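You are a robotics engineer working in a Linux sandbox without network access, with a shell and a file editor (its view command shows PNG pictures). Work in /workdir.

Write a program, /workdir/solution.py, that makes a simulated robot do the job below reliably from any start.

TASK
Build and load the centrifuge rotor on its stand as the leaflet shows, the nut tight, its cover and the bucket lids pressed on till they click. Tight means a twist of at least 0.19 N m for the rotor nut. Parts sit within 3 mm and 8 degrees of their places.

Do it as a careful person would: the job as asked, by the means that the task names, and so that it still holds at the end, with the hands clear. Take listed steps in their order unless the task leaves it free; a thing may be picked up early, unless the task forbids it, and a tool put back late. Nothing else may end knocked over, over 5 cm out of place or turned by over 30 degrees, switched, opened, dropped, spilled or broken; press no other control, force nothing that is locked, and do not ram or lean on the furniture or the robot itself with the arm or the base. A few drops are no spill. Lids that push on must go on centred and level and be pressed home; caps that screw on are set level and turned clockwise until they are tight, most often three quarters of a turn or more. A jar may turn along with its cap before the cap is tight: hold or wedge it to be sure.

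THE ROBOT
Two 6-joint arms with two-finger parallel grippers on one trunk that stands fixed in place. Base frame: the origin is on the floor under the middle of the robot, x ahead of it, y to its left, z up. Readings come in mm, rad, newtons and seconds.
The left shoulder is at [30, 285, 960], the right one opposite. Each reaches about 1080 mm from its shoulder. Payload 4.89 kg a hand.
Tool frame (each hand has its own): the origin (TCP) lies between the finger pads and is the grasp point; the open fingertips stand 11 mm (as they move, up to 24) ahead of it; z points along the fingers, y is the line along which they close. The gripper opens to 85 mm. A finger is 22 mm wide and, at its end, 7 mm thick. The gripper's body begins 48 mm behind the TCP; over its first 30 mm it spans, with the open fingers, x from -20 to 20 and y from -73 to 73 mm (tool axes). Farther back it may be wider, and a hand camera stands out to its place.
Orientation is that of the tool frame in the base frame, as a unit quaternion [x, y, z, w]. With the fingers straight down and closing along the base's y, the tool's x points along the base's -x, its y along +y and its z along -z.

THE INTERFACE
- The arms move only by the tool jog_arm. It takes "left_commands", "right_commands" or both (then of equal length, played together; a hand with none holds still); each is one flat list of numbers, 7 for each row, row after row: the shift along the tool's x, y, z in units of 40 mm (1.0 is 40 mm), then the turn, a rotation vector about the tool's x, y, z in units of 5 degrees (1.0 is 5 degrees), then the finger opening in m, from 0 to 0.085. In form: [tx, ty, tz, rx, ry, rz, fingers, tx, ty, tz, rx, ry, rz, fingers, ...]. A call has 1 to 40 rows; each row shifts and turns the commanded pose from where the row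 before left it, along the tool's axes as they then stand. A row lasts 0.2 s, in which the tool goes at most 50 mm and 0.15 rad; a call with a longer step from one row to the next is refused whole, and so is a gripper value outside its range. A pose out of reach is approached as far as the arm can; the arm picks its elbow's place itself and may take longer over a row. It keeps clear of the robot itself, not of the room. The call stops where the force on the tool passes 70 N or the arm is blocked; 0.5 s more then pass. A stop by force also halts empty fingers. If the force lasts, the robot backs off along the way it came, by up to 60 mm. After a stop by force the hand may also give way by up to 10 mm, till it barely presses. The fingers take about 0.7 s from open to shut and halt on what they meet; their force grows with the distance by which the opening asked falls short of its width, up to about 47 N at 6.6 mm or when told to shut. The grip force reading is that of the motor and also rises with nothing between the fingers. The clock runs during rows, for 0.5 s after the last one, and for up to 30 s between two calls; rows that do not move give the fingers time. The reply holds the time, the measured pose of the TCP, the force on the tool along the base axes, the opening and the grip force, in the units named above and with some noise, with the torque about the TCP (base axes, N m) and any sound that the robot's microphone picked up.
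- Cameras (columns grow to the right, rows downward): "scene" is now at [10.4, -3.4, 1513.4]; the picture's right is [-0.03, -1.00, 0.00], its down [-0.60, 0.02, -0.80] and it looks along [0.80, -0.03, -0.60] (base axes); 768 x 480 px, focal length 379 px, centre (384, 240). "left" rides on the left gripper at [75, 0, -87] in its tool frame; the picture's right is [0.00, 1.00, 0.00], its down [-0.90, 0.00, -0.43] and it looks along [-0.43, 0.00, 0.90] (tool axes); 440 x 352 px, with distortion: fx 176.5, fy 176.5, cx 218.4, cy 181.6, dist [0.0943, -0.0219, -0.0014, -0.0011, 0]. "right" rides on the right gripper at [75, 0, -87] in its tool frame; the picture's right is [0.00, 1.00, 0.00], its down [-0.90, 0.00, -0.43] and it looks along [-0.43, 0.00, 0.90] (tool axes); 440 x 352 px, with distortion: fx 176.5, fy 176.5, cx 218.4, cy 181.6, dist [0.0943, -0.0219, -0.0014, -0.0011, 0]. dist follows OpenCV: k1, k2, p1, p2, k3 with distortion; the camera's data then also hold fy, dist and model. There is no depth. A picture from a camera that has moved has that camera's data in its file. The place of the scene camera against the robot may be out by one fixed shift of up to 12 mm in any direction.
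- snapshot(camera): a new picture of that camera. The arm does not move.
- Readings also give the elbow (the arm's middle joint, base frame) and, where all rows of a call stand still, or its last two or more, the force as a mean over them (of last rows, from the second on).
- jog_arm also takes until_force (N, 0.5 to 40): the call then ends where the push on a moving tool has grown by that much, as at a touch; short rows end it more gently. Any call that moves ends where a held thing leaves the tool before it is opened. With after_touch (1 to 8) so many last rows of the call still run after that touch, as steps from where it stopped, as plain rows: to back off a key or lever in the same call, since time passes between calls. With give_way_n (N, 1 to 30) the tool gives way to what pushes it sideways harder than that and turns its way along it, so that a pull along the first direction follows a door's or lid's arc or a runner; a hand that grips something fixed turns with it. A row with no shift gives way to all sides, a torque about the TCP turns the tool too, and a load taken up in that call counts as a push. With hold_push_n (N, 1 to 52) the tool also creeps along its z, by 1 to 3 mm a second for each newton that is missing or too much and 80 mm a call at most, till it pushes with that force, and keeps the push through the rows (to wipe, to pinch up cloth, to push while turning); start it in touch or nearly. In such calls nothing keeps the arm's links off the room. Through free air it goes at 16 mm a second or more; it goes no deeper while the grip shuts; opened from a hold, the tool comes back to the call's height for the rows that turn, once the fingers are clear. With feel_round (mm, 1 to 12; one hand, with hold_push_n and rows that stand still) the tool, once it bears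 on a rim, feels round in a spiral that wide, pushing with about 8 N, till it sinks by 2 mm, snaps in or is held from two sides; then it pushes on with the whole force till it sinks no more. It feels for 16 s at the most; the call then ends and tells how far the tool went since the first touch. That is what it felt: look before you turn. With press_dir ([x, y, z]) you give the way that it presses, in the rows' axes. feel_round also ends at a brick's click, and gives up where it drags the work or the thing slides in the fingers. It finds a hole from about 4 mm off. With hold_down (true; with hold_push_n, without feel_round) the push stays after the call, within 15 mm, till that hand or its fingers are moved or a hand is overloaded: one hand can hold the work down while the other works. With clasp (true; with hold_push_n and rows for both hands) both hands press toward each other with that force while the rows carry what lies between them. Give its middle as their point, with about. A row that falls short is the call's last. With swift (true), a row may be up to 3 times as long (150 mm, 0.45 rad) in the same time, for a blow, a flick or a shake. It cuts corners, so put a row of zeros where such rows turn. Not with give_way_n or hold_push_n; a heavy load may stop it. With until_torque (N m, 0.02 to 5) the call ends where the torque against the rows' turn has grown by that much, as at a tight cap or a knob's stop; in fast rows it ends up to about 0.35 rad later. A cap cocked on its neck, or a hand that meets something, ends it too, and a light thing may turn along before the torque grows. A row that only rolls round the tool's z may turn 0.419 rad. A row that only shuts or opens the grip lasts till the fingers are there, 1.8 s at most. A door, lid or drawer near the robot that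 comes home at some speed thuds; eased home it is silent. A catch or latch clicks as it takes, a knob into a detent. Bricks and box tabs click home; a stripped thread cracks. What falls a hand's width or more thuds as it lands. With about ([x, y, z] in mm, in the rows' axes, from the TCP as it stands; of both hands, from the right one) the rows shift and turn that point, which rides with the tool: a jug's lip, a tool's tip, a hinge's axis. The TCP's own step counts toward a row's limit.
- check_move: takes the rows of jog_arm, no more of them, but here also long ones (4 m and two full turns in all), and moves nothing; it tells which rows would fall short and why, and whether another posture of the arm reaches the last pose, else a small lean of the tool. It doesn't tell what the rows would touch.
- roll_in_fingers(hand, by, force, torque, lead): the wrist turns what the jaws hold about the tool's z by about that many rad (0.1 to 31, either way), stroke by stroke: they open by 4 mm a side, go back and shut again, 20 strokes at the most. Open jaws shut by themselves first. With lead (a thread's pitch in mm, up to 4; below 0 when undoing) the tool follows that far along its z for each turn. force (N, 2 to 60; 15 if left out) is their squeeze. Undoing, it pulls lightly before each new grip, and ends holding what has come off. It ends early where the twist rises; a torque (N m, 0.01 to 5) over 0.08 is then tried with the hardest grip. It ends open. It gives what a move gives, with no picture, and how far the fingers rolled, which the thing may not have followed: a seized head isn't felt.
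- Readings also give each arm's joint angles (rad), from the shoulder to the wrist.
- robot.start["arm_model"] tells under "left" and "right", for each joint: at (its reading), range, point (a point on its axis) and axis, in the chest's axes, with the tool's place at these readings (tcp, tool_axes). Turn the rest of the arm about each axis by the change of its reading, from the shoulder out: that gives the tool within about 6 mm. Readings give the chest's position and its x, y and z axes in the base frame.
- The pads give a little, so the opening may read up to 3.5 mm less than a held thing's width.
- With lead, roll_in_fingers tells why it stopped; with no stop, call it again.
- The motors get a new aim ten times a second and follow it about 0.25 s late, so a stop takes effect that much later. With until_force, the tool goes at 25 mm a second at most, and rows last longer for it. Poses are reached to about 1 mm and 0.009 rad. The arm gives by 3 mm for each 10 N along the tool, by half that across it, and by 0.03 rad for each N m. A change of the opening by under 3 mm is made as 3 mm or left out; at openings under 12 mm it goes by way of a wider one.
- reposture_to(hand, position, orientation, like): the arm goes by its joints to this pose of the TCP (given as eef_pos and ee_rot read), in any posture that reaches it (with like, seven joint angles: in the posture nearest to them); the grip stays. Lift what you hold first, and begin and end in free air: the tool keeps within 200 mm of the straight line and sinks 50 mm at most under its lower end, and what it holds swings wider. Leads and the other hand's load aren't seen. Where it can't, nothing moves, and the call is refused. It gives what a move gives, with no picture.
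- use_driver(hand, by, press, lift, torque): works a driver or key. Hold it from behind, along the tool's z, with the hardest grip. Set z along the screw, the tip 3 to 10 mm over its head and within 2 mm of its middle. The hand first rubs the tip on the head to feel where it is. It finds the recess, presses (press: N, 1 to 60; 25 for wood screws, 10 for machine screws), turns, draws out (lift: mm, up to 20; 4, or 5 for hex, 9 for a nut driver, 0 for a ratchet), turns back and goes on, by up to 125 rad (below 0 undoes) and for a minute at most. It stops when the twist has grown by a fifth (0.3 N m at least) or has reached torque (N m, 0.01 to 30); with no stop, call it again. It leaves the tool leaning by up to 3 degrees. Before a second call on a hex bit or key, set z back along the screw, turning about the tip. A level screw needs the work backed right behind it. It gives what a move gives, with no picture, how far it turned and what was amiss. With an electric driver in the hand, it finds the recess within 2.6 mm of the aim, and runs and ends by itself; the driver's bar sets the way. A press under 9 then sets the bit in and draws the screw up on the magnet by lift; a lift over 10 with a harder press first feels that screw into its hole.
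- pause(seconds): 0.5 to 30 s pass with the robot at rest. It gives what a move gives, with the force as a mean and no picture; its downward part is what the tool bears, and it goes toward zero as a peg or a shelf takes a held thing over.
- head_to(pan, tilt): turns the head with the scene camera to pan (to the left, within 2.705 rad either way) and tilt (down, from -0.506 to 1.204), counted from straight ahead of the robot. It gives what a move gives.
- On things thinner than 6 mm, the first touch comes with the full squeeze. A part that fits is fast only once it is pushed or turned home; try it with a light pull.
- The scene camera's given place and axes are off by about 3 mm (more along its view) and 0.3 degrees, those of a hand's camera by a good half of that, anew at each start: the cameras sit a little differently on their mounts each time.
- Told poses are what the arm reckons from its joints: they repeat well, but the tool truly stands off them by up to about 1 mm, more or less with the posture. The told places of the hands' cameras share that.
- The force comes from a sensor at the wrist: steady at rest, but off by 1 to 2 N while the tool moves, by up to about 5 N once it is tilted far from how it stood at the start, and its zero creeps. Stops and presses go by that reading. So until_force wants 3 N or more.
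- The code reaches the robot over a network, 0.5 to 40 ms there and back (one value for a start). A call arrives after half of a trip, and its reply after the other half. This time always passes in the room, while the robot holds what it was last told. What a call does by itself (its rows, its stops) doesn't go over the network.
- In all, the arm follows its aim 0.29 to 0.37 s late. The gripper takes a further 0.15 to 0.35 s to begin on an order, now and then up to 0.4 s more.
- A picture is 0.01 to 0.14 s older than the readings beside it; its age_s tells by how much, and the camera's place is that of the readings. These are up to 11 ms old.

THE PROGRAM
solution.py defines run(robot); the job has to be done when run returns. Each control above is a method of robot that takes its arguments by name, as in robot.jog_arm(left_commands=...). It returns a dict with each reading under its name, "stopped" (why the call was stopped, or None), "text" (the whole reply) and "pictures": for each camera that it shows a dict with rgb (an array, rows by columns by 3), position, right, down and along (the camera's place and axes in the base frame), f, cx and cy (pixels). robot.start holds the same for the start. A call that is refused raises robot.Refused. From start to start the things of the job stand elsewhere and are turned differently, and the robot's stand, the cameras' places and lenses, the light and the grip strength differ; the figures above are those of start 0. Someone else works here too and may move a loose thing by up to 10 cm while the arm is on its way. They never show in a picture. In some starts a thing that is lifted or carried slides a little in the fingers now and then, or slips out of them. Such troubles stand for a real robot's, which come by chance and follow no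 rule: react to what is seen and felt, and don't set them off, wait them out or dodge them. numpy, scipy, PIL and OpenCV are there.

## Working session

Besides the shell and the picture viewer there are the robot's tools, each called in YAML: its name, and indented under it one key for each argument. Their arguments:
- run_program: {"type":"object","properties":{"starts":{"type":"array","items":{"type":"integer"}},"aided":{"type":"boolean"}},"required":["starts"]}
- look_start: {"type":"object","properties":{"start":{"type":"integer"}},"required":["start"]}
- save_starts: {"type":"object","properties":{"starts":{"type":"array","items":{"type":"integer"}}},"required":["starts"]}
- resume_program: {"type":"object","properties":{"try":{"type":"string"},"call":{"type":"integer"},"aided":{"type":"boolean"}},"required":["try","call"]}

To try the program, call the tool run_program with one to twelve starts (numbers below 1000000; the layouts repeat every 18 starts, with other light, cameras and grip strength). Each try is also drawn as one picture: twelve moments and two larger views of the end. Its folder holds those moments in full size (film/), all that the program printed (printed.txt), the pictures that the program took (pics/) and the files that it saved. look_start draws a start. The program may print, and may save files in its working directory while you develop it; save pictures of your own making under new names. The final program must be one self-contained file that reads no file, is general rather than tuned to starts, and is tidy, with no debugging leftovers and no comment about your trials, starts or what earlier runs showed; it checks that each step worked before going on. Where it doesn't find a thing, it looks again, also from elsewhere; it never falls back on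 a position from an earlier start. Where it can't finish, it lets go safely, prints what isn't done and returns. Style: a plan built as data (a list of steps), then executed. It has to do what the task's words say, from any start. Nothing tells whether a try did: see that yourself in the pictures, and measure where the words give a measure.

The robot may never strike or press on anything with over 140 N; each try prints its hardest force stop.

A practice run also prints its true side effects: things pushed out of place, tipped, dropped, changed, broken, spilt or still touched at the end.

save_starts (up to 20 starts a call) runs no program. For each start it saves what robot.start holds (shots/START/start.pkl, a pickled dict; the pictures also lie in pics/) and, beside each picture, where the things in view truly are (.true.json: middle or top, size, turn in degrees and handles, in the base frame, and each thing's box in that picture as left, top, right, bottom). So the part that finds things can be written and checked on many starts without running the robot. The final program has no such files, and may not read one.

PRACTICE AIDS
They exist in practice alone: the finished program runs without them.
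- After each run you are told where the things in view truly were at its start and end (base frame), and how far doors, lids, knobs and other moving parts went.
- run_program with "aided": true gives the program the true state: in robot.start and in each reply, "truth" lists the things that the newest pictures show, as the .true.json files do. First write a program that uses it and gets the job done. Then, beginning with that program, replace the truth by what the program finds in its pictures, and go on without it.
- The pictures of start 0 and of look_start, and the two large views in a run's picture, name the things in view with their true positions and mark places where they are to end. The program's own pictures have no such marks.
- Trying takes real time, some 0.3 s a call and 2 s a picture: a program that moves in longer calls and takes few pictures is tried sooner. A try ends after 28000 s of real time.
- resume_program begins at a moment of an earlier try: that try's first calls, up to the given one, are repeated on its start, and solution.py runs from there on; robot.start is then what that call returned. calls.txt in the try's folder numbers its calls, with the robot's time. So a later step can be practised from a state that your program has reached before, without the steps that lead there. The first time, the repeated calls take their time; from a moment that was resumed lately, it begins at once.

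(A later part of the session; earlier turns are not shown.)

run_program:
  starts: [26,27,28,29,30,31,32,33,34,35,36,37]
  aided: true

```text
start 26: the program ran to its end; ended at 1071 s after 428 calls; force stops 0; side effects: none; picture: runs/032_start26/film.png
truly, at the start (base frame, mm): centrifuge rotor middle [700.0, 319.0, 916.0], turned -61.0 degrees; clamp washer middle [641.0, 122.0, 903.0], turned -76.0 degrees; rotor bucket middle [844.0, -120.0, 939.0], turned -121.0 degrees; tube sleeve middle [762.0, -99.0, 923.0], turned -97.0 degrees; crude oil tube middle [929.0, 379.0, 956.0], turned -113.0 degrees; rotor bucket middle [956.0, -228.0, 939.0], turned -87.0 degrees; tube sleeve middle [759.0, -207.0, 923.0], turned -97.0 degrees; crude oil tube middle [907.0, 328.0, 956.0], turned -113.0 degrees; rotor bucket middle [934.0, -309.0, 939.0], turned -91.0 degrees; tube sleeve middle [759.0, -315.0, 923.0], turned -76.0 degrees; crude oil tube middle [885.0, 277.0, 956.0], turned -113.0 degrees; rotor bucket middle [855.0, -397.0, 939.0], turned -67.0 degrees; tube sleeve middle [663.0, -368.0, 923.0], turned -61.0 degrees; crude oil tube middle [863.0, 225.0, 956.0], turned -113.0 degrees; rotor nut middle [605.0, 35.0, 910.0], turned -115.0 degrees; nut cover middle [635.0, -16.0, 906.0], turned -88.0 degrees
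truly, at the end (base frame, mm): centrifuge rotor middle [820.0, 50.0, 982.0], turned -89.0 degrees; clamp washer middle [820.0, 50.0, 1001.0], turned -75.0 degrees; rotor bucket middle [886.0, 51.0, 961.0], turned -179.0 degrees; crude oil tube middle [819.0, -14.0, 979.0], turned -162.0 degrees; rotor bucket middle [820.0, 117.0, 961.0], turned -89.0 degrees; tube sleeve middle [820.0, -15.0, 985.0], turned -89.0 degrees; crude oil tube middle [755.0, 50.0, 979.0], turned -131.0 degrees; rotor bucket middle [820.0, -15.0, 961.0], turned -89.0 degrees; rotor bucket middle [754.0, 50.0, 961.0], turned 0.0 degrees; tube sleeve middle [755.0, 50.0, 985.0], turned -26.0 degrees; rotor nut middle [820.0, 50.0, 1015.0], turned -96.0 degrees; nut cover middle [820.0, 50.0, 1025.0], turned -78.0 degrees; bucket lid middle [886.0, 51.0, 1014.0], turned -86.0 degrees; bucket lid middle [820.0, 117.0, 1014.0], turned -50.0 degrees; bucket lid middle [820.0, -15.0, 1014.0], turned -52.0 degrees; bucket lid middle [754.0, 50.0, 1014.0], turned -61.0 degrees
[168 512s] TROUBLE bucket for fork 2: the bucket is not where it was
[428 1071s] END

start 27: the program ran to its end; ended at 1080 s after 435 calls; force stops 0; side effects: none; picture: runs/032_start27/film.png
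truly, at the start (base frame, mm): centrifuge rotor middle [686.0, 344.0, 916.0], turned -83.0 degrees; clamp washer middle [633.0, 110.0, 903.0], turned -63.0 degrees; rotor bucket middle [880.0, -126.0, 939.0], turned -111.0 degrees; tube sleeve middle [728.0, -71.0, 923.0], turned -83.0 degrees; crude oil tube middle [869.0, 419.0, 956.0], turned -92.0 degrees; rotor bucket middle [852.0, -205.0, 939.0], turned -101.0 degrees; tube sleeve middle [738.0, -183.0, 923.0], turned -86.0 degrees; crude oil tube middle [867.0, 363.0, 956.0], turned -92.0 degrees; rotor bucket middle [958.0, -267.0, 939.0], turned -120.0 degrees; tube sleeve middle [686.0, -284.0, 923.0], turned -114.0 degrees; crude oil tube middle [865.0, 307.0, 956.0], turned -92.0 degrees; rotor bucket middle [849.0, -345.0, 939.0], turned -127.0 degrees; tube sleeve middle [770.0, -272.0, 923.0], turned -101.0 degrees; crude oil tube middle [863.0, 251.0, 956.0], turned -92.0 degrees; rotor nut middle [696.0, 103.0, 910.0], turned -77.0 degrees; nut cover middle [616.0, 11.0, 906.0], turned -53.0 degrees
truly, at the end (base frame, mm): centrifuge rotor middle [820.0, 50.0, 982.0], turned -90.0 degrees; clamp washer middle [820.0, 50.0, 1001.0], turned -62.0 degrees; rotor bucket middle [886.0, 50.0, 961.0], turned 180.0 degrees; crude oil tube middle [753.0, 51.0, 979.0], turned -122.0 degrees; rotor bucket middle [754.0, 51.0, 961.0], turned 0.0 degrees; tube sleeve middle [753.0, 51.0, 985.0], turned -76.0 degrees; crude oil tube middle [820.0, -17.0, 979.0], turned -82.0 degrees; rotor bucket middle [820.0, 117.0, 961.0], turned -91.0 degrees; rotor bucket middle [820.0, -16.0, 961.0], turned -90.0 degrees; tube sleeve middle [820.0, -17.0, 985.0], turned -82.0 degrees; rotor nut middle [820.0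, 50.0, 1015.0], turned -71.0 degrees; nut cover middle [820.0, 50.0, 1025.0], turned -42.0 degrees; bucket lid middle [886.0, 50.0, 1014.0], turned -78.0 degrees; bucket lid middle [820.0, 117.0, 1014.0], turned -96.0 degrees; bucket lid middle [820.0, -16.0, 1014.0], turned -65.0 degrees; bucket lid middle [754.0, 51.0, 1014.0], turned -83.0 degrees
[82 331s] TROUBLE cover: the cover is not where it was
[435 1080s] END

start 28: the program ran to its end; ended at 1255 s after 482 calls; force stops 0; side effects: none; picture: runs/032_start28/film.png
truly, at the start (base frame, mm): centrifuge rotor middle [697.0, 284.0, 916.0], turned -80.0 degrees; clamp washer middle [674.0, 68.0, 903.0], turned -97.0 degrees; rotor bucket middle [938.0, -100.0, 939.0], turned -79.0 degrees; tube sleeve middle [835.0, -132.0, 923.0], turned -117.0 degrees; crude oil tube middle [847.0, 369.0, 956.0], turned -61.0 degrees; rotor bucket middle [884.0, -228.0, 939.0], turned -84.0 degrees; tube sleeve middle [764.0, -108.0, 923.0], turned -93.0 degrees; crude oil tube middle [873.0, 320.0, 956.0], turned -61.0 degrees; rotor bucket middle [893.0, -306.0, 939.0], turned -67.0 degrees; tube sleeve middle [759.0, -193.0, 923.0], turned -69.0 degrees; crude oil tube middle [900.0, 271.0, 956.0], turned -61.0 degrees; rotor bucket middle [904.0, -397.0, 939.0], turned -76.0 degrees; tube sleeve middle [718.0, -321.0, 923.0], turned -104.0 degrees; crude oil tube middle [927.0, 222.0, 956.0], turned -61.0 degrees; rotor nut middle [695.0, 129.0, 910.0], turned -93.0 degrees; nut cover middle [600.0, -57.0, 906.0], turned -124.0 degrees
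truly, at the end (base frame, mm): centrifuge rotor middle [820.0, 50.0, 982.0], turned -91.0 degrees; clamp washer middle [820.0, 50.0, 1001.0], turned -106.0 degrees; rotor bucket middle [820.0, 116.0, 961.0], turned -91.0 degrees; tube sleeve middle [820.0, 116.0, 985.0], turned -88.0 degrees; crude oil tube middle [818.0, -16.0, 979.0], turned -92.0 degrees; rotor bucket middle [819.0, -16.0, 961.0], turned -91.0 degrees; crude oil tube middle [819.0, 117.0, 979.0], turned -64.0 degrees; rotor bucket middle [886.0, 50.0, 961.0], turned -1.0 degrees; tube sleeve middle [818.0, -16.0, 985.0], turned -60.0 degrees; rotor bucket middle [753.0, 51.0, 961.0], turned -1.0 degrees; rotor nut middle [820.0, 50.0, 1015.0], turned -96.0 degrees; nut cover middle [820.0, 50.0, 1025.0], turned -109.0 degrees; bucket lid middle [886.0, 50.0, 1014.0], turned -97.0 degrees; bucket lid middle [820.0, 116.0, 1014.0], turned -69.0 degrees; bucket lid middle [819.0, -16.0, 1014.0], turned -64.0 degrees; bucket lid middle [753.0, 51.0, 1014.0], turned -48.0 degrees
[151 489s] TROUBLE bucket for fork 3: it has slipped out of the fingers
[183 569s] TROUBLE bucket for fork 2: it has slipped out of the fingers
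[324 901s] TROUBLE tube for fork 1: there is no room for the fingers beside the tube
[482 1255s] END

start 29: the program ran to its end; ended at 1082 s after 432 calls; force stops 0; side effects: none; picture: runs/032_start29/film.png
truly, at the start (base frame, mm): centrifuge rotor middle [705.0, 308.0, 916.0], turned -104.0 degrees; clamp washer middle [644.0, 88.0, 903.0], turned -87.0 degrees; rotor bucket middle [871.0, -99.0, 939.0], turned -72.0 degrees; tube sleeve middle [692.0, -36.0, 923.0], turned -71.0 degrees; crude oil tube middle [891.0, 369.0, 956.0], turned -101.0 degrees; rotor bucket middle [879.0, -215.0, 939.0], turned -115.0 degrees; tube sleeve middle [660.0, -189.0, 923.0], turned -56.0 degrees; crude oil tube middle [881.0, 314.0, 956.0], turned -101.0 degrees; rotor bucket middle [991.0, -262.0, 939.0], turned -82.0 degrees; tube sleeve middle [879.0, -295.0, 923.0], turned -66.0 degrees; crude oil tube middle [871.0, 259.0, 956.0], turned -101.0 degrees; rotor bucket middle [1002.0, -359.0, 939.0], turned -136.0 degrees; tube sleeve middle [776.0, -321.0, 923.0], turned -89.0 degrees; crude oil tube middle [860.0, 204.0, 956.0], turned -101.0 degrees; rotor nut middle [720.0, 164.0, 910.0], turned -121.0 degrees; nut cover middle [671.0, 25.0, 906.0], turned -103.0 degrees
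truly, at the end (base frame, mm): centrifuge rotor middle [820.0, 50.0, 982.0], turned -91.0 degrees; clamp washer middle [820.0, 50.0, 1001.0], turned -88.0 degrees; rotor bucket middle [887.0, 49.0, 961.0], turned -1.0 degrees; rotor bucket middle [822.0, 116.0, 961.0], turned -91.0 degrees; crude oil tube middle [817.0, -16.0, 979.0], turned -127.0 degrees; rotor bucket middle [818.0, -16.0, 961.0], turned -92.0 degrees; tube sleeve middle [818.0, -16.0, 985.0], turned -47.0 degrees; rotor bucket middle [754.0, 51.0, 961.0], turned 179.0 degrees; tube sleeve middle [754.0, 51.0, 985.0], turned -63.0 degrees; crude oil tube middle [755.0, 51.0, 979.0], turned 176.0 degrees; rotor nut middle [820.0, 50.0, 1015.0], turned 162.0 degrees; nut cover middle [820.0, 50.0, 1025.0], turned -93.0 degrees; bucket lid middle [822.0, 116.0, 1014.0], turned -100.0 degrees; bucket lid middle [887.0, 49.0, 1014.0], turned -60.0 degrees; bucket lid middle [818.0, -16.0, 1014.0], turned -34.0 degrees; bucket lid middle [754.0, 51.0, 1014.0], turned -42.0 degrees
[292 775s] TROUBLE tube for fork 3: the tube is not where it was
[405 1020s] TROUBLE lid for fork 2: the lid is not where it was
[432 1082s] END

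start 30: the program ran to its end; ended at 1128 s after 451 calls; force stops 0; side effects: none; picture: runs/032_start30/film.png
truly, at the start (base frame, mm): centrifuge rotor middle [692.0, 266.0, 916.0], turned -66.0 degrees; clamp washer middle [684.0, 123.0, 903.0], turned -81.0 degrees; rotor bucket middle [862.0, -138.0, 939.0], turned -77.0 degrees; tube sleeve middle [695.0, -149.0, 923.0], turned -101.0 degrees; crude oil tube middle [870.0, 445.0, 956.0], turned -96.0 degrees; rotor bucket middle [953.0, -192.0, 939.0], turned -108.0 degrees; tube sleeve middle [769.0, -190.0, 923.0], turned -116.0 degrees; crude oil tube middle [864.0, 389.0, 956.0], turned -96.0 degrees; rotor bucket middle [932.0, -280.0, 939.0], turned -122.0 degrees; tube sleeve middle [850.0, -271.0, 923.0], turned -78.0 degrees; crude oil tube middle [858.0, 334.0, 956.0], turned -96.0 degrees; rotor bucket middle [911.0, -411.0, 939.0], turned -122.0 degrees; tube sleeve middle [819.0, -343.0, 923.0], turned -112.0 degrees; crude oil tube middle [852.0, 278.0, 956.0], turned -96.0 degrees; rotor nut middle [628.0, 48.0, 910.0], turned -60.0 degrees; nut cover middle [693.0, 34.0, 906.0], turned -70.0 degrees
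truly, at the end (base frame, mm): centrifuge rotor middle [820.0, 50.0, 982.0], turned -91.0 degrees; clamp washer middle [820.0, 50.0, 1001.0], turned -83.0 degrees; rotor bucket middle [886.0, 49.0, 961.0], turned -1.0 degrees; rotor bucket middle [822.0, 117.0, 961.0], turned -91.0 degrees; tube sleeve middle [817.0, -16.0, 985.0], turned -109.0 degrees; crude oil tube middle [753.0, 53.0, 979.0], turned -128.0 degrees; rotor bucket middle [754.0, 52.0, 961.0], turned 178.0 degrees; crude oil tube middle [817.0, -16.0, 979.0], turned -87.0 degrees; rotor bucket middle [818.0, -16.0, 961.0], turned -92.0 degrees; tube sleeve middle [754.0, 53.0, 985.0], turned -83.0 degrees; rotor nut middle [820.0, 50.0, 1015.0], turned -52.0 degrees; nut cover middle [820.0, 50.0, 1025.0], turned -49.0 degrees; bucket lid middle [822.0, 117.0, 1014.0], turned -110.0 degrees; bucket lid middle [886.0, 49.0, 1014.0], turned -56.0 degrees; bucket lid middle [818.0, -16.0, 1014.0], turned -63.0 degrees; bucket lid middle [754.0, 52.0, 1014.0], turned -88.0 degrees
[146 476s] TROUBLE bucket for fork 3: there is no room for the fingers beside the bucket
[300 794s] TROUBLE tube for fork 3: it has slipped out of the fingers
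[451 1128s] END

start 31: the program ran to its end; ended at 1333 s after 541 calls; force stops 0; side effects: none; picture: runs/032_start31/film.png
truly, at the start (base frame, mm): centrifuge rotor middle [693.0, 269.0, 916.0], turned -103.0 degrees; clamp washer middle [690.0, 41.0, 903.0], turned -94.0 degrees; rotor bucket middle [878.0, -121.0, 939.0], turned -46.0 degrees; tube sleeve middle [752.0, -125.0, 923.0], turned -114.0 degrees; crude oil tube middle [873.0, 395.0, 956.0], turned -68.0 degrees; rotor bucket middle [844.0, -205.0, 939.0], turned -104.0 degrees; tube sleeve middle [740.0, -229.0, 923.0], turned -100.0 degrees; crude oil tube middle [894.0, 343.0, 956.0], turned -68.0 degrees; rotor bucket middle [840.0, -275.0, 939.0], turned -89.0 degrees; tube sleeve middle [738.0, -315.0, 923.0], turned -104.0 degrees; crude oil tube middle [916.0, 291.0, 956.0], turned -68.0 degrees; rotor bucket middle [872.0, -399.0, 939.0], turned -101.0 degrees; tube sleeve middle [762.0, -425.0, 923.0], turned -74.0 degrees; crude oil tube middle [937.0, 240.0, 956.0], turned -68.0 degrees; rotor nut middle [727.0, -56.0, 910.0], turned -121.0 degrees; nut cover middle [659.0, -43.0, 906.0], turned -95.0 degrees
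truly, at the end (base frame, mm): centrifuge rotor middle [820.0, 50.0, 982.0], turned -91.0 degrees; clamp washer middle [820.0, 50.0, 1001.0], turned -104.0 degrees; rotor bucket middle [886.0, 49.0, 961.0], turned -1.0 degrees; crude oil tube middle [752.0, 53.0, 979.0], turned -99.0 degrees; rotor bucket middle [822.0, 117.0, 961.0], turned -91.0 degrees; crude oil tube middle [817.0, -15.0, 979.0], turned -83.0 degrees; rotor bucket middle [754.0, 52.0, 961.0], turned -1.0 degrees; tube sleeve middle [817.0, -15.0, 985.0], turned -90.0 degrees; rotor bucket middle [818.0, -15.0, 961.0], turned -91.0 degrees; tube sleeve middle [753.0, 52.0, 985.0], turned -46.0 degrees; rotor nut middle [820.0, 50.0, 1015.0], turned -51.0 degrees; nut cover middle [820.0, 50.0, 1025.0], turned -125.0 degrees; bucket lid middle [822.0, 117.0, 1014.0], turned -80.0 degrees; bucket lid middle [886.0, 49.0, 1014.0], turned -72.0 degrees; bucket lid middle [818.0, -15.0, 1014.0], turned -104.0 degrees; bucket lid middle [754.0, 52.0, 1014.0], turned -97.0 degrees
[148 480s] TROUBLE bucket for fork 3: the bucket is not where it was
[160 506s] TROUBLE bucket for fork 3: it has slipped out of the fingers
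[541 1333s] END

start 32: the program ran to its end; ended at 1048 s after 426 calls; force stops 0; side effects: none; picture: runs/032_start32/film.png
truly, at the start (base frame, mm): centrifuge rotor middle [672.0, 288.0, 916.0], turned -88.0 degrees; clamp washer middle [596.0, 62.0, 903.0], turned -90.0 degrees; rotor bucket middle [873.0, -114.0, 939.0], turned -57.0 degrees; tube sleeve middle [684.0, -73.0, 923.0], turned -84.0 degrees; crude oil tube middle [855.0, 395.0, 956.0], turned -69.0 degrees; rotor bucket middle [973.0, -183.0, 939.0], turned -126.0 degrees; tube sleeve middle [763.0, -88.0, 923.0], turned -100.0 degrees; crude oil tube middle [875.0, 343.0, 956.0], turned -69.0 degrees; rotor bucket middle [932.0, -267.0, 939.0], turned -80.0 degrees; tube sleeve middle [770.0, -305.0, 923.0], turned -90.0 degrees; crude oil tube middle [895.0, 290.0, 956.0], turned -69.0 degrees; rotor bucket middle [843.0, -262.0, 939.0], turned -111.0 degrees; tube sleeve middle [869.0, -403.0, 923.0], turned -111.0 degrees; crude oil tube middle [914.0, 238.0, 956.0], turned -69.0 degrees; rotor nut middle [731.0, 163.0, 910.0], turned -83.0 degrees; nut cover middle [648.0, -16.0, 906.0], turned -61.0 degrees
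truly, at the end (base frame, mm): centrifuge rotor middle [820.0, 50.0, 982.0], turned -89.0 degrees; clamp washer middle [820.0, 50.0, 1001.0], turned -89.0 degrees; rotor bucket middle [887.0, 51.0, 961.0], turned 1.0 degrees; crude oil tube middle [755.0, 50.0, 979.0], turned -99.0 degrees; rotor bucket middle [820.0, 117.0, 961.0], turned -89.0 degrees; crude oil tube middle [821.0, -17.0, 979.0], turned -80.0 degrees; rotor bucket middle [755.0, 49.0, 961.0], turned 0.0 degrees; tube sleeve middle [821.0, -17.0, 985.0], turned -66.0 degrees; rotor bucket middle [820.0, -16.0, 961.0], turned -89.0 degrees; tube sleeve middle [755.0, 50.0, 985.0], turned -90.0 degrees; rotor nut middle [820.0, 50.0, 1015.0], turned -81.0 degrees; nut cover middle [820.0, 50.0, 1025.0], turned -50.0 degrees; bucket lid middle [820.0, 117.0, 1014.0], turned -83.0 degrees; bucket lid middle [887.0, 51.0, 1014.0], turned -62.0 degrees; bucket lid middle [820.0, -17.0, 1014.0], turned -101.0 degrees; bucket lid middle [755.0, 49.0, 1014.0], turned -44.0 degrees
[229 628s] TROUBLE sleeve for fork 2: the sleeve is not where it was
[426 1048s] END

start 33: the program ran to its end; ended at 1495 s after 532 calls; force stops 0; side effects: none; picture: runs/032_start33/film.png
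truly, at the start (base frame, mm): centrifuge rotor middle [705.0, 310.0, 916.0], turned -91.0 degrees; clamp washer middle [613.0, 159.0, 903.0], turned -102.0 degrees; rotor bucket middle [894.0, -114.0, 939.0], turned -67.0 degrees; tube sleeve middle [800.0, -87.0, 923.0], turned -68.0 degrees; crude oil tube middle [856.0, 458.0, 956.0], turned -85.0 degrees; rotor bucket middle [841.0, -206.0, 939.0], turned -104.0 degrees; tube sleeve middle [720.0, -212.0, 923.0], turned -94.0 degrees; crude oil tube middle [860.0, 402.0, 956.0], turned -85.0 degrees; rotor bucket middle [878.0, -293.0, 939.0], turned -117.0 degrees; tube sleeve middle [760.0, -279.0, 923.0], turned -93.0 degrees; crude oil tube middle [864.0, 346.0, 956.0], turned -85.0 degrees; rotor bucket middle [958.0, -385.0, 939.0], turned -87.0 degrees; tube sleeve middle [758.0, -411.0, 923.0], turned -57.0 degrees; crude oil tube middle [869.0, 291.0, 956.0], turned -85.0 degrees; rotor nut middle [670.0, 56.0, 910.0], turned -82.0 degrees; nut cover middle [597.0, -13.0, 906.0], turned -100.0 degrees
truly, at the end (base frame, mm): centrifuge rotor middle [820.0, 50.0, 982.0], turned -89.0 degrees; clamp washer middle [820.0, 50.0, 1001.0], turned -95.0 degrees; rotor bucket middle [886.0, 51.0, 961.0], turned 1.0 degrees; rotor bucket middle [819.0, 117.0, 961.0], turned -89.0 degrees; crude oil tube middle [754.0, 47.0, 979.0], turned -121.0 degrees; rotor bucket middle [822.0, -16.0, 961.0], turned -88.0 degrees; rotor bucket middle [753.0, 48.0, 961.0], turned 1.0 degrees; tube sleeve middle [754.0, 47.0, 985.0], turned -24.0 degrees; rotor nut middle [820.0, 50.0, 1015.0], turned -82.0 degrees; nut cover middle [820.0, 50.0, 1025.0], turned -80.0 degrees; bucket lid middle [886.0, 51.0, 1014.0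], turned -81.0 degrees; bucket lid middle [819.0, 117.0, 1014.0], turned -95.0 degrees; bucket lid middle [822.0, -16.0, 1014.0], turned -113.0 degrees; bucket lid middle [753.0, 48.0, 1014.0], turned -50.0 degrees
[104 392s] TROUBLE bucket for fork 0: the bucket is not where it was
[106 397s] TROUBLE bucket for fork 0: the bucket is not where it was
[314 851s] TROUBLE tube for fork 2: it has slipped out of the fingers
[345 941s] TROUBLE tube for fork 2: it has slipped out of the fingers
[383 1107s] TROUBLE tube for fork 2: the fingers met something beside the tube
[388 1115s] TROUBLE tube for fork 2: the fingers met something beside the tube
[532 1495s] END

start 34: the program ran to its end; ended at 1099 s after 444 calls; force stops 0; side effects: none; picture: runs/032_start34/film.png
truly, at the start (base frame, mm): centrifuge rotor middle [740.0, 271.0, 916.0], turned -83.0 degrees; clamp washer middle [654.0, 72.0, 903.0], turned -85.0 degrees; rotor bucket middle [860.0, -139.0, 939.0], turned -120.0 degrees; tube sleeve middle [781.0, -83.0, 923.0], turned -85.0 degrees; crude oil tube middle [886.0, 365.0, 956.0], turned -79.0 degrees; rotor bucket middle [951.0, -201.0, 939.0], turned -82.0 degrees; tube sleeve middle [757.0, -203.0, 923.0], turned -74.0 degrees; crude oil tube middle [897.0, 310.0, 956.0], turned -79.0 degrees; rotor bucket middle [883.0, -291.0, 939.0], turned -81.0 degrees; tube sleeve middle [747.0, -272.0, 923.0], turned -114.0 degrees; crude oil tube middle [907.0, 255.0, 956.0], turned -79.0 degrees; rotor bucket middle [978.0, -315.0, 939.0], turned -125.0 degrees; tube sleeve middle [767.0, -366.0, 923.0], turned -107.0 degrees; crude oil tube middle [918.0, 200.0, 956.0], turned -79.0 degrees; rotor nut middle [684.0,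 -1.0, 910.0], turned -111.0 degrees; nut cover middle [610.0, -64.0, 906.0], turned -94.0 degrees
truly, at the end (base frame, mm): centrifuge rotor middle [820.0, 50.0, 982.0], turned -90.0 degrees; clamp washer middle [820.0, 50.0, 1001.0], turned -84.0 degrees; rotor bucket middle [886.0, 51.0, 961.0], turned -180.0 degrees; crude oil tube middle [753.0, 50.0, 979.0], turned -108.0 degrees; rotor bucket middle [821.0, -16.0, 961.0], turned -90.0 degrees; rotor bucket middle [753.0, 50.0, 961.0], turned 0.0 degrees; tube sleeve middle [820.0, -15.0, 985.0], turned -91.0 degrees; crude oil tube middle [820.0, -15.0, 979.0], turned -98.0 degrees; rotor bucket middle [820.0, 117.0, 961.0], turned -90.0 degrees; tube sleeve middle [753.0, 50.0, 985.0], turned -73.0 degrees; rotor nut middle [820.0, 50.0, 1015.0], turned -110.0 degrees; nut cover middle [820.0, 50.0, 1025.0], turned -83.0 degrees; bucket lid middle [886.0, 51.0, 1014.0], turned -53.0 degrees; bucket lid middle [820.0, 117.0, 1014.0], turned -87.0 degrees; bucket lid middle [821.0, -16.0, 1014.0], turned -41.0 degrees; bucket lid middle [753.0, 50.0, 1014.0], turned -71.0 degrees
[152 481s] TROUBLE bucket for fork 3: it has slipped out of the fingers
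[444 1099s] END

start 35: the program ran to its end; ended at 1102 s after 435 calls; force stops 0; side effects: none; picture: runs/032_start35/film.png
truly, at the start (base frame, mm): centrifuge rotor middle [676.0, 283.0, 916.0], turned -87.0 degrees; clamp washer middle [610.0, 138.0, 903.0], turned -95.0 degrees; rotor bucket middle [850.0, -126.0, 939.0], turned -110.0 degrees; tube sleeve middle [688.0, -34.0, 923.0], turned -85.0 degrees; crude oil tube middle [941.0, 393.0, 956.0], turned -108.0 degrees; rotor bucket middle [904.0, -223.0, 939.0], turned -85.0 degrees; tube sleeve middle [712.0, -236.0, 923.0], turned -95.0 degrees; crude oil tube middle [924.0, 340.0, 956.0], turned -108.0 degrees; rotor bucket middle [899.0, -295.0, 939.0], turned -99.0 degrees; tube sleeve middle [800.0, -235.0, 923.0], turned -96.0 degrees; crude oil tube middle [907.0, 286.0, 956.0], turned -108.0 degrees; rotor bucket middle [852.0, -375.0, 939.0], turned -59.0 degrees; tube sleeve middle [693.0, -394.0, 923.0], turned -89.0 degrees; crude oil tube middle [889.0, 233.0, 956.0], turned -108.0 degrees; rotor nut middle [692.0, 85.0, 910.0], turned -77.0 degrees; nut cover middle [628.0, 42.0, 906.0], turned -107.0 degrees
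truly, at the end (base frame, mm): centrifuge rotor middle [820.0, 50.0, 982.0], turned -89.0 degrees; clamp washer middle [820.0, 50.0, 1001.0], turned -97.0 degrees; rotor bucket middle [819.0, 116.0, 961.0], turned -89.0 degrees; crude oil tube middle [756.0, 48.0, 979.0], turned -137.0 degrees; rotor bucket middle [820.0, -16.0, 961.0], turned -89.0 degrees; crude oil tube middle [819.0, -16.0, 979.0], turned -167.0 degrees; rotor bucket middle [754.0, 48.0, 961.0], turned 1.0 degrees; tube sleeve middle [820.0, -16.0, 985.0], turned -73.0 degrees; rotor bucket middle [886.0, 52.0, 961.0], turned 1.0 degrees; tube sleeve middle [755.0, 48.0, 985.0], turned -24.0 degrees; rotor nut middle [820.0, 50.0, 1015.0], turned -96.0 degrees; nut cover middle [820.0, 50.0, 1025.0], turned -107.0 degrees; bucket lid middle [819.0, 116.0, 1014.0], turned -72.0 degrees; bucket lid middle [886.0, 52.0, 1014.0], turned -58.0 degrees; bucket lid middle [754.0, 48.0, 1014.0], turned -75.0 degrees; bucket lid middle [820.0, -16.0, 1014.0], turned -93.0 degrees
[68 148s] TROUBLE nut: it has slipped out of the fingers
[435 1102s] END

start 36: the program ran to its end; ended at 1060 s after 425 calls; force stops 0; side effects: none; picture: runs/032_start36/film.png
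truly, at the start (base frame, mm): centrifuge rotor middle [693.0, 324.0, 916.0], turned -81.0 degrees; clamp washer middle [697.0, 80.0, 903.0], turned -97.0 degrees; rotor bucket middle [967.0, -128.0, 939.0], turned -112.0 degrees; tube sleeve middle [868.0, -181.0, 923.0], turned -119.0 degrees; crude oil tube middle [854.0, 449.0, 956.0], turned -67.0 degrees; rotor bucket middle [977.0, -231.0, 939.0], turned -100.0 degrees; tube sleeve middle [789.0, -131.0, 923.0], turned -98.0 degrees; crude oil tube middle [876.0, 397.0, 956.0], turned -67.0 degrees; rotor bucket middle [931.0, -310.0, 939.0], turned -95.0 degrees; tube sleeve middle [823.0, -263.0, 923.0], turned -91.0 degrees; crude oil tube middle [898.0, 346.0, 956.0], turned -67.0 degrees; rotor bucket middle [847.0, -429.0, 939.0], turned -113.0 degrees; tube sleeve middle [746.0, -260.0, 923.0], turned -100.0 degrees; crude oil tube middle [920.0, 295.0, 956.0], turned -67.0 degrees; rotor nut middle [736.0, 168.0, 910.0], turned -83.0 degrees; nut cover middle [717.0, -48.0, 906.0], turned -66.0 degrees
truly, at the end (base frame, mm): centrifuge rotor middle [820.0, 50.0, 982.0], turned -91.0 degrees; clamp washer middle [820.0, 50.0, 1001.0], turned -98.0 degrees; rotor bucket middle [886.0, 48.0, 961.0], turned 179.0 degrees; tube sleeve middle [822.0, 116.0, 985.0], turned -90.0 degrees; rotor bucket middle [821.0, 116.0, 961.0], turned -91.0 degrees; crude oil tube middle [819.0, -15.0, 979.0], turned -78.0 degrees; rotor bucket middle [819.0, -15.0, 961.0], turned -91.0 degrees; tube sleeve middle [755.0, 52.0, 985.0], turned -72.0 degrees; crude oil tube middle [822.0, 116.0, 979.0], turned -68.0 degrees; rotor bucket middle [755.0, 52.0, 961.0], turned -1.0 degrees; tube sleeve middle [819.0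, -15.0, 985.0], turned -78.0 degrees; rotor nut middle [820.0, 50.0, 1015.0], turned -82.0 degrees; nut cover middle [820.0, 50.0, 1025.0], turned -106.0 degrees; bucket lid middle [886.0, 48.0, 1014.0], turned -86.0 degrees; bucket lid middle [819.0, -15.0, 1014.0], turned -89.0 degrees; bucket lid middle [821.0, 116.0, 1014.0], turned -120.0 degrees
[425 1060s] END

start 37: the program ran to its end; ended at 2166 s after 1182 calls; force stops 0; side effects: cf bucket4 is still touched; picture: runs/032_start37/film.png
truly, at the start (base frame, mm): centrifuge rotor middle [665.0, 289.0, 916.0], turned -86.0 degrees; clamp washer middle [606.0, 89.0, 903.0], turned -59.0 degrees; rotor bucket middle [880.0, -78.0, 939.0], turned -86.0 degrees; tube sleeve middle [822.0, -144.0, 923.0], turned -68.0 degrees; crude oil tube middle [847.0, 357.0, 956.0], turned -73.0 degrees; rotor bucket middle [877.0, -214.0, 939.0], turned -91.0 degrees; tube sleeve middle [791.0, -206.0, 923.0], turned -90.0 degrees; crude oil tube middle [863.0, 303.0, 956.0], turned -73.0 degrees; rotor bucket middle [973.0, -292.0, 939.0], turned -92.0 degrees; tube sleeve middle [825.0, -284.0, 923.0], turned -83.0 degrees; crude oil tube middle [879.0, 250.0, 956.0], turned -73.0 degrees; rotor bucket middle [929.0, -365.0, 939.0], turned -101.0 degrees; tube sleeve middle [827.0, -428.0, 923.0], turned -93.0 degrees; crude oil tube middle [896.0, 196.0, 956.0], turned -73.0 degrees; rotor nut middle [696.0, 68.0, 910.0], turned -68.0 degrees; nut cover middle [583.0, 10.0, 906.0], turned -92.0 degrees
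truly, at the end (base frame, mm): centrifuge rotor middle [820.0, 50.0, 982.0], turned -91.0 degrees; clamp washer middle [821.0, 50.0, 1001.0], turned -52.0 degrees; rotor bucket middle [821.0, 116.0, 960.0], turned -91.0 degrees; tube sleeve middle [822.0, -144.0, 923.0], turned -68.0 degrees; crude oil tube middle [847.0, 357.0, 956.0], turned -73.0 degrees; rotor bucket middle [886.0, 50.0, 960.0], turned -1.0 degrees; tube sleeve middle [791.0, -206.0, 923.0], turned -90.0 degrees; crude oil tube middle [863.0, 303.0, 956.0], turned -73.0 degrees; rotor bucket middle [883.0, -6.0, 953.0], turned -76.0 degrees; tube sleeve middle [825.0, -284.0, 923.0], turned -83.0 degrees; crude oil tube middle [879.0, 250.0, 956.0], turned -73.0 degrees; rotor bucket middle [821.0, 113.0, 1043.0], turned -91.0 degrees; tube sleeve middle [827.0, -428.0, 923.0], turned -93.0 degrees; crude oil tube middle [896.0, 196.0, 956.0], turned -73.0 degrees; rotor nut middle [820.0, 50.0, 1015.0], turned -68.0 degrees; nut cover middle [820.0, 50.0, 1025.0], turned -81.0 degrees
[140 452s] TROUBLE bucket for fork 1: it has slipped out of the fingers
[230 609s] TROUBLE bucket for fork 1: it does not go onto its seat
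[316 752s] TROUBLE bucket for fork 1: it does not go onto its seat
[324 784s] TROUBLE bucket for fork 1: the bucket is not where it was
[454 975s] TROUBLE bucket for fork 1: it does not go onto its seat
[461 994s] TROUBLE bucket for fork 1: the bucket is not where it was
[541 1119s] TROUBLE bucket for fork 1: it does not go onto its seat
[712 1362s] TROUBLE bucket for fork 1: it does not go onto its seat
[714 1366s] TROUBLE bucket for fork 1: it has slipped out of the fingers
[722 1406s] TROUBLE bucket for fork 1: the bucket is not where it was
[808 1547s] TROUBLE bucket for fork 1: it does not go onto its seat
[857 1639s] TROUBLE bucket for fork 1: it sits askew in the fingers
[875 1680s] TROUBLE bucket for fork 1: it has slipped out of the fingers
[890 1735s] TROUBLE bucket for fork 1: the bucket is not where it was
[1059 1979s] TROUBLE bucket for fork 1: it does not go onto its seat
[1182 2166s] TROUBLE bucket for fork 1: it does not go onto its seat
[1182 2166s] FAILED 5 Trouble('the bucket could not be fitted')
```

```bash
cd /workdir && awk -F'[][ ]' '$2>=112&&$2<=165' runs/032_start37/log.txt | grep -v "  look" | sed 's/ T \[[^]]*\]//; s/array//g; s/  */ /g' | cut -c1-230; cat tmp/o1.txt tmp/o2.txt
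```

```text
[112 398s] seen [('bucket', [877.0, -212.5], 0, 0.91, 7.5, '[-0.04 -1.53 -0.4 ] dyaw 1.5 tilt 0'), ('sleeve', [791.1, -205.5], 0, 0.91, 7.8, '[-0.08 -0.54 -0.35] dyaw 0.0 tilt 0'), ('sleeve', [824.9, -282.5], 0, 0.98, 9.1, '[ 0.06
[113 400s] jog_arm r 3 {} [ 876.2 -211. 1025.1] F [ 0.1 -0.3 1.6] o 61.20 | 
[114 402s] jog_arm r 10 {'until_force': 8} [ 876.4 -211.1 986.5] F [0.4 0.6 1.3] o 61.20 | 
[115 404s] jog_arm r 1 {} [ 876.4 -211.1 986.7] F [0.2 0.8 0.8] o 44.90 | 
[116 406s] jog_arm r 3 {} [ 876.5 -211.1 994.2] F [-0.1 -0.7 0.2] o 44.90 | 
[117 407s] jog_arm r 4 {} [ 876.5 -211.3 1008.7] F [0. 0.3 0. ] o 44.90 | 
[118 407s] grip [-0.22 0.07 -0.06] tilt 0.1 sup 0.82 164 true-est [ 0.83 -1.36 -0.73] dyaw 1.5 tilt 0
[119 412s] jog_arm r 22 {} [ 883.7 50.1 1087.6] F [ 0.5 -0.5 -0.7] o 44.40 | 
[120 412s] grip [-0.28 0.67 0.03] tilt 0.5 sup 0.98 160 true-est [ 0.93 -1.21 -0.57] dyaw -2.0 tilt 1
[120 412s] sight [-0.65 0.08 -0.35] sup 0.79 rotor [0.3] None
[121 414s] jog_arm r 4 {} [ 885.3 50.2 1079.6] F [ 0. 0. -1.] o 44.40 | 
[122 415s] jog_arm r 3 {} [ 884.5 50.4 1078.7] F [-0.5 0.4 -1.4] o 44.40 | 
[123 422s] jog_arm r 31 {'until_force': 6} [ 883.9 50.6 1013.2] F [-0.3 0.7 0.4] o 44.40 | 
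[124 423s] jog_arm r 2 {} [ 884. 50.9 1012.6] F [-0.1 0.7 -1.3] o 44.40 | 
[124 423s] lowered True 4.59
[125 424s] jog_arm r 1 {} [ 884. 50.9 1012.7] F [ 0.3 0.6 -0.4] o 61.70 | 
[126 426s] jog_arm r 7 {} [ 884.1 50.2 1050. ] F [ 0.4 0.8 -0.4] o 61.70 | 
[127 426s] sight [-0.76 0.25 -0.15] sup 0.74 rotor [-0.1] ('bucket', ([65.32, 0.12, 22.07]), 'true-est [ 1.08 -1.2 -1.24] dyaw -1.3 tilt 1')
[127 426s] RESULT bucket 0 [([886.0, 50.0], [921.0, 999.0], -1.0, 1)]
[127 426s] STEP 5 bucket 1
[127 426s] choose right bucket at [880. -76. 939.] tilt 0: h53 l20 -> [821. 117. 922.] tilt 0 h50 l20 merit 23.0
[128 431s] jog_arm r 11 {} [ 878.3 -77.3 1024.5] F [ 0.9 -0.6 -1. ] o 61.70 | 
[129 431s] seen [('bucket', [879.6, -75.8], 0, 0.84, 6.5, '[ 0.42 -2.19 -0.48] dyaw 1.0 tilt 0'), ('sleeve', [822.2, -143.1], 0, 1.0, 9.4, '[-0.18 -0.88 -0.02] dyaw 0.0 tilt 0')]
[130 433s] jog_arm r 3 {} [ 879.3 -76.5 1024.4] F [0.6 0.7 0. ] o 61.70 | 
[131 435s] jog_arm r 10 {'until_force': 8} [878.4 -77.2 987.4] F [-0.1 0.3 -0.1] o 61.70 | 
[132 436s] jog_arm r 3 {} [879.4 -77. 986.6] F [-0.4 -0.5 0.1] o 61.70 | 
[133 438s] jog_arm r 1 {} [879.2 -76.8 986.8] F [0.9 0.5 2.4] o 44.90 | 
[134 440s] jog_arm r 3 {} [879.1 -77.1 993.4] F [ 1.3 0.1 -2.3] o 44.90 | 
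[135 441s] jog_arm r 4 {} [ 879.6 -77. 1009.1] F [ 0.9 0.6 -1.9] o 44.90 | 
[136 441s] grip [ 0.78 0.49 -0.09] tilt 0.5 sup 0.92 161 true-est [ 0.04 -1.45 -0.94] dyaw 1.0 tilt 0
[137 446s] jog_arm r 19 {} [ 819.9 116.7 1088.8] F [ 0.2 0.4 -1.1] o 44.90 | 
[138 446s] grip [ 0.74 0.49 -0.21] tilt 0.5 sup 0.94 160 true-est [ 0.7 -1.19 -0.78] dyaw 1.0 tilt 0
[138 446s] sight [-0.96 0.38 -1.08] sup 0.76 rotor [0.1] None
[139 448s] jog_arm r 5 {} [ 818.7 116.6 1078.6] F [ 0.8 1. -1. ] o 44.90 | 
[140 452s] jog_arm r 31 {'until_force': 6} [ 819.3 117.3 1033.9] F [1. 0.3 0.1] o 34.10 | stopped in row 23 (right hand): the held thing left the tool; the commanded pose is now the measured one
[140 452s] TROUBLE bucket for fork 1: it has slipped out of the fingers
[141 454s] pause l 0 {'seconds': 1} [ 448.1 448.2 1250.3] F [-0.2 -0.1 -0.6] o 0.00 | 
[142 456s] jog_arm r 7 {} [ 819.7 116. 1045.6] F [0.9 0.4 0.2] o 61.20 | 
[143 456s] sight [-0.9 0.39 -0.91] sup 0.85 rotor [0.1] ('bucket', ([ 0.58, 66.79, 22.15]), 'true-est [-0.04 -2. -0.56] dyaw -0.1 tilt 1')
[144 459s] jog_arm r 10 {'until_force': 6} [ 819.9 116.8 1014.7] F [ 0.5 -0.2 0.6] o 61.20 | 
[145 460s] jog_arm r 1 {} [ 819.9 116.7 1014.8] F [0.5 0. 0.4] o 40.80 | 
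[146 461s] jog_arm r 1 {} [ 820. 116.7 1014.8] F [0.4 0.1 0.3] o 61.20 | 
[147 465s] jog_arm r 15 {} [ 800.8 -38.8 1121.5] F [ 1.1 1.2 -0.3] o 85.20 | 
[148 465s] seen [('lid', [667.1, -93.4], 0, 0.96, 9.7, ''), ('bucket', [823.0, 148.0], 0, 0.92, 3.4, '[ -2.05 -32.04 20.68] dyaw 53.7 tilt 1'), ('tube', [894.4, 196.6], 0, 1.0, 3.1, '[ 1.58 -0.57 -0.81] dyaw 0.0 tilt 0'), ('bucket
[148 465s] SURVEY [('l', [930.0, -363.0], 0, 0.88, 6.9), ('l', [973.0, -290.0], 0, 0.94, 6.6), ('l', [823.0, 148.0], 0, 0.92, 3.4), ('u', [765.0, 6.0], 90, np.float64(0.68), np.float64(2.6))] missing False
[148 465s] choose right bucket at [ 973. -290. 940.] tilt 0: h-3 l24 -> [820. 117. 922.] tilt 0 h0 l24 merit 21.0
[149 481s] jog_arm r 21 {} [ 977.5 -289.2 1032.2] F [1.1 0.1 1.4] o 85.20 | 
[150 481s] seen [('bucket', [972.6, -290.9], 0, 0.94, 7.7, '[ 0.36 -1.11 -0.83] dyaw 1.3 tilt 0'), ('bucket', [929.8, -363.4], 0, 0.88, 6.9, '[-0.79 -1.65 -0.43] dyaw -0.5 tilt 0')]
[150 481s] studied loose [ 973. -291. 940.] 0 0.94 true-est [ 0.36 -1.11 -0.83] dyaw 0.8 tilt 0
[150 481s] choose right bucket at [ 973. -291. 940.] tilt 0: h-3 l24 -> [820. 117. 922.] tilt 0 h0 l24 merit 21.0
[151 490s] jog_arm r 9 {} [ 971.1 -290.9 1025.4] F [1.3 0.3 1.3] o 61.20 | 
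[152 490s] seen [('bucket', [972.6, -290.7], 0, 0.94, 7.9, '[ 0.39 -1.29 -0.83] dyaw 0.8 tilt 0'), ('bucket', [929.3, -363.4], 0, 0.82, 7.7, '[-0.26 -1.6 -0.8 ] dyaw -2.3 tilt 0')]
[153 494s] jog_arm r 3 {} [ 971.1 -290.9 1025.4] F [1.1 0.4 1.9] o 61.20 | 
[154 496s] jog_arm r 10 {'until_force': 8} [ 970.2 -290.9 986.6] F [0.8 1. 1.1] o 61.20 | 
[155 498s] jog_arm r 3 {} [ 971.2 -289.7 986.6] F [ 0.3 -0.4 1.2] o 61.20 | 
[156 499s] jog_arm r 3 {} [ 971.1 -290.8 986.7] F [0.9 0.3 1.1] o 61.20 | 
[157 501s] jog_arm r 1 {} [ 971. -290.8 986.8] F [0.7 0.4 0.7] o 44.90 | 
[158 502s] jog_arm r 3 {} [ 971.3 -290.8 994.7] F [ 0.7 0. -1.5] o 44.90 | 
[159 503s] jog_arm r 4 {} [ 971.4 -290.8 1009.7] F [0.5 0.4 0.1] o 44.90 | 
[160 503s] grip [ 0.22 0.04 -0.28] tilt 0.3 sup 0.96 171 true-est [ 0.11 -1.18 -0.75] dyaw 0.8 tilt 0
[161 510s] jog_arm r 28 {} [ 820.1 116.6 1088.6] F [ 0.6 0.8 -0.4] o 44.90 | 
[162 510s] grip [ 0.71 -0.03 -0.66] tilt 0.5 sup 0.80 172 true-est [ 0.64 -0.78 -0.8 ] dyaw 0.9 tilt 0
[162 510s] sight [ 1.05 -0.35 -1.38] sup 0.83 rotor [0.1] None
[163 512s] jog_arm r 5 {} [ 818.9 116.8 1085.6] F [ 1.9 1.5 12.4] o 44.90 | 
[164 513s] jog_arm r 4 {} [ 819.3 115.7 1084.6] F [ 1. 1.1 22. ] o 44.90 | 
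[165 515s] jog_arm r 4 {} [ 819.3 116.8 1077.6] F [ 1. 1. 21.8] o 44.90 | 
  66 G(1)            G(1)            G(1)            G(1)            G(1)            G(2)            G(2)           
  44 G(2)            G(1)            G(1)            Ld119/59(2)     G(1)            G(2)            G(2)           
  22 G(2)            G(1)            .               .               .               G(2)            G(2)           
   0 G(2)            G(2)            .               .               .               G(3)            G(3)           
 -22 G(2)            G(2)            .               .               .               G(3)            G(3)           
 -44 G(3)            G(3)            G(3)            G(3)            G(2)            G(3)            G(2)           
 -66 G(2)            G(3)            G(3)            G(4)            G(4)            G(6)            G(4)           
  66 G(1)            G(1)            G(1)            G(0)            G(1)            G(1)            G(2)           
  44 G(2)            G(1)            G(1)            G(0)            G(0)            G(1)            G(4)           
  22 G(6)            G(1)            .               .               .               G(1)            G(1)           
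   0 G(6)            Lp90/44(7)      .               .               .               Rp59/14(13)     G(5)           
 -22 G(6)            G(3)            .               .               .               G(4)            G(2)           
 -44 G(2)            G(4)            G(6)            G(3)            G(4)            G(5)            G(5)           
 -66 G(4)            G(3)            G(2)            G(2)            G(3)            G(2)            G(2)           
```

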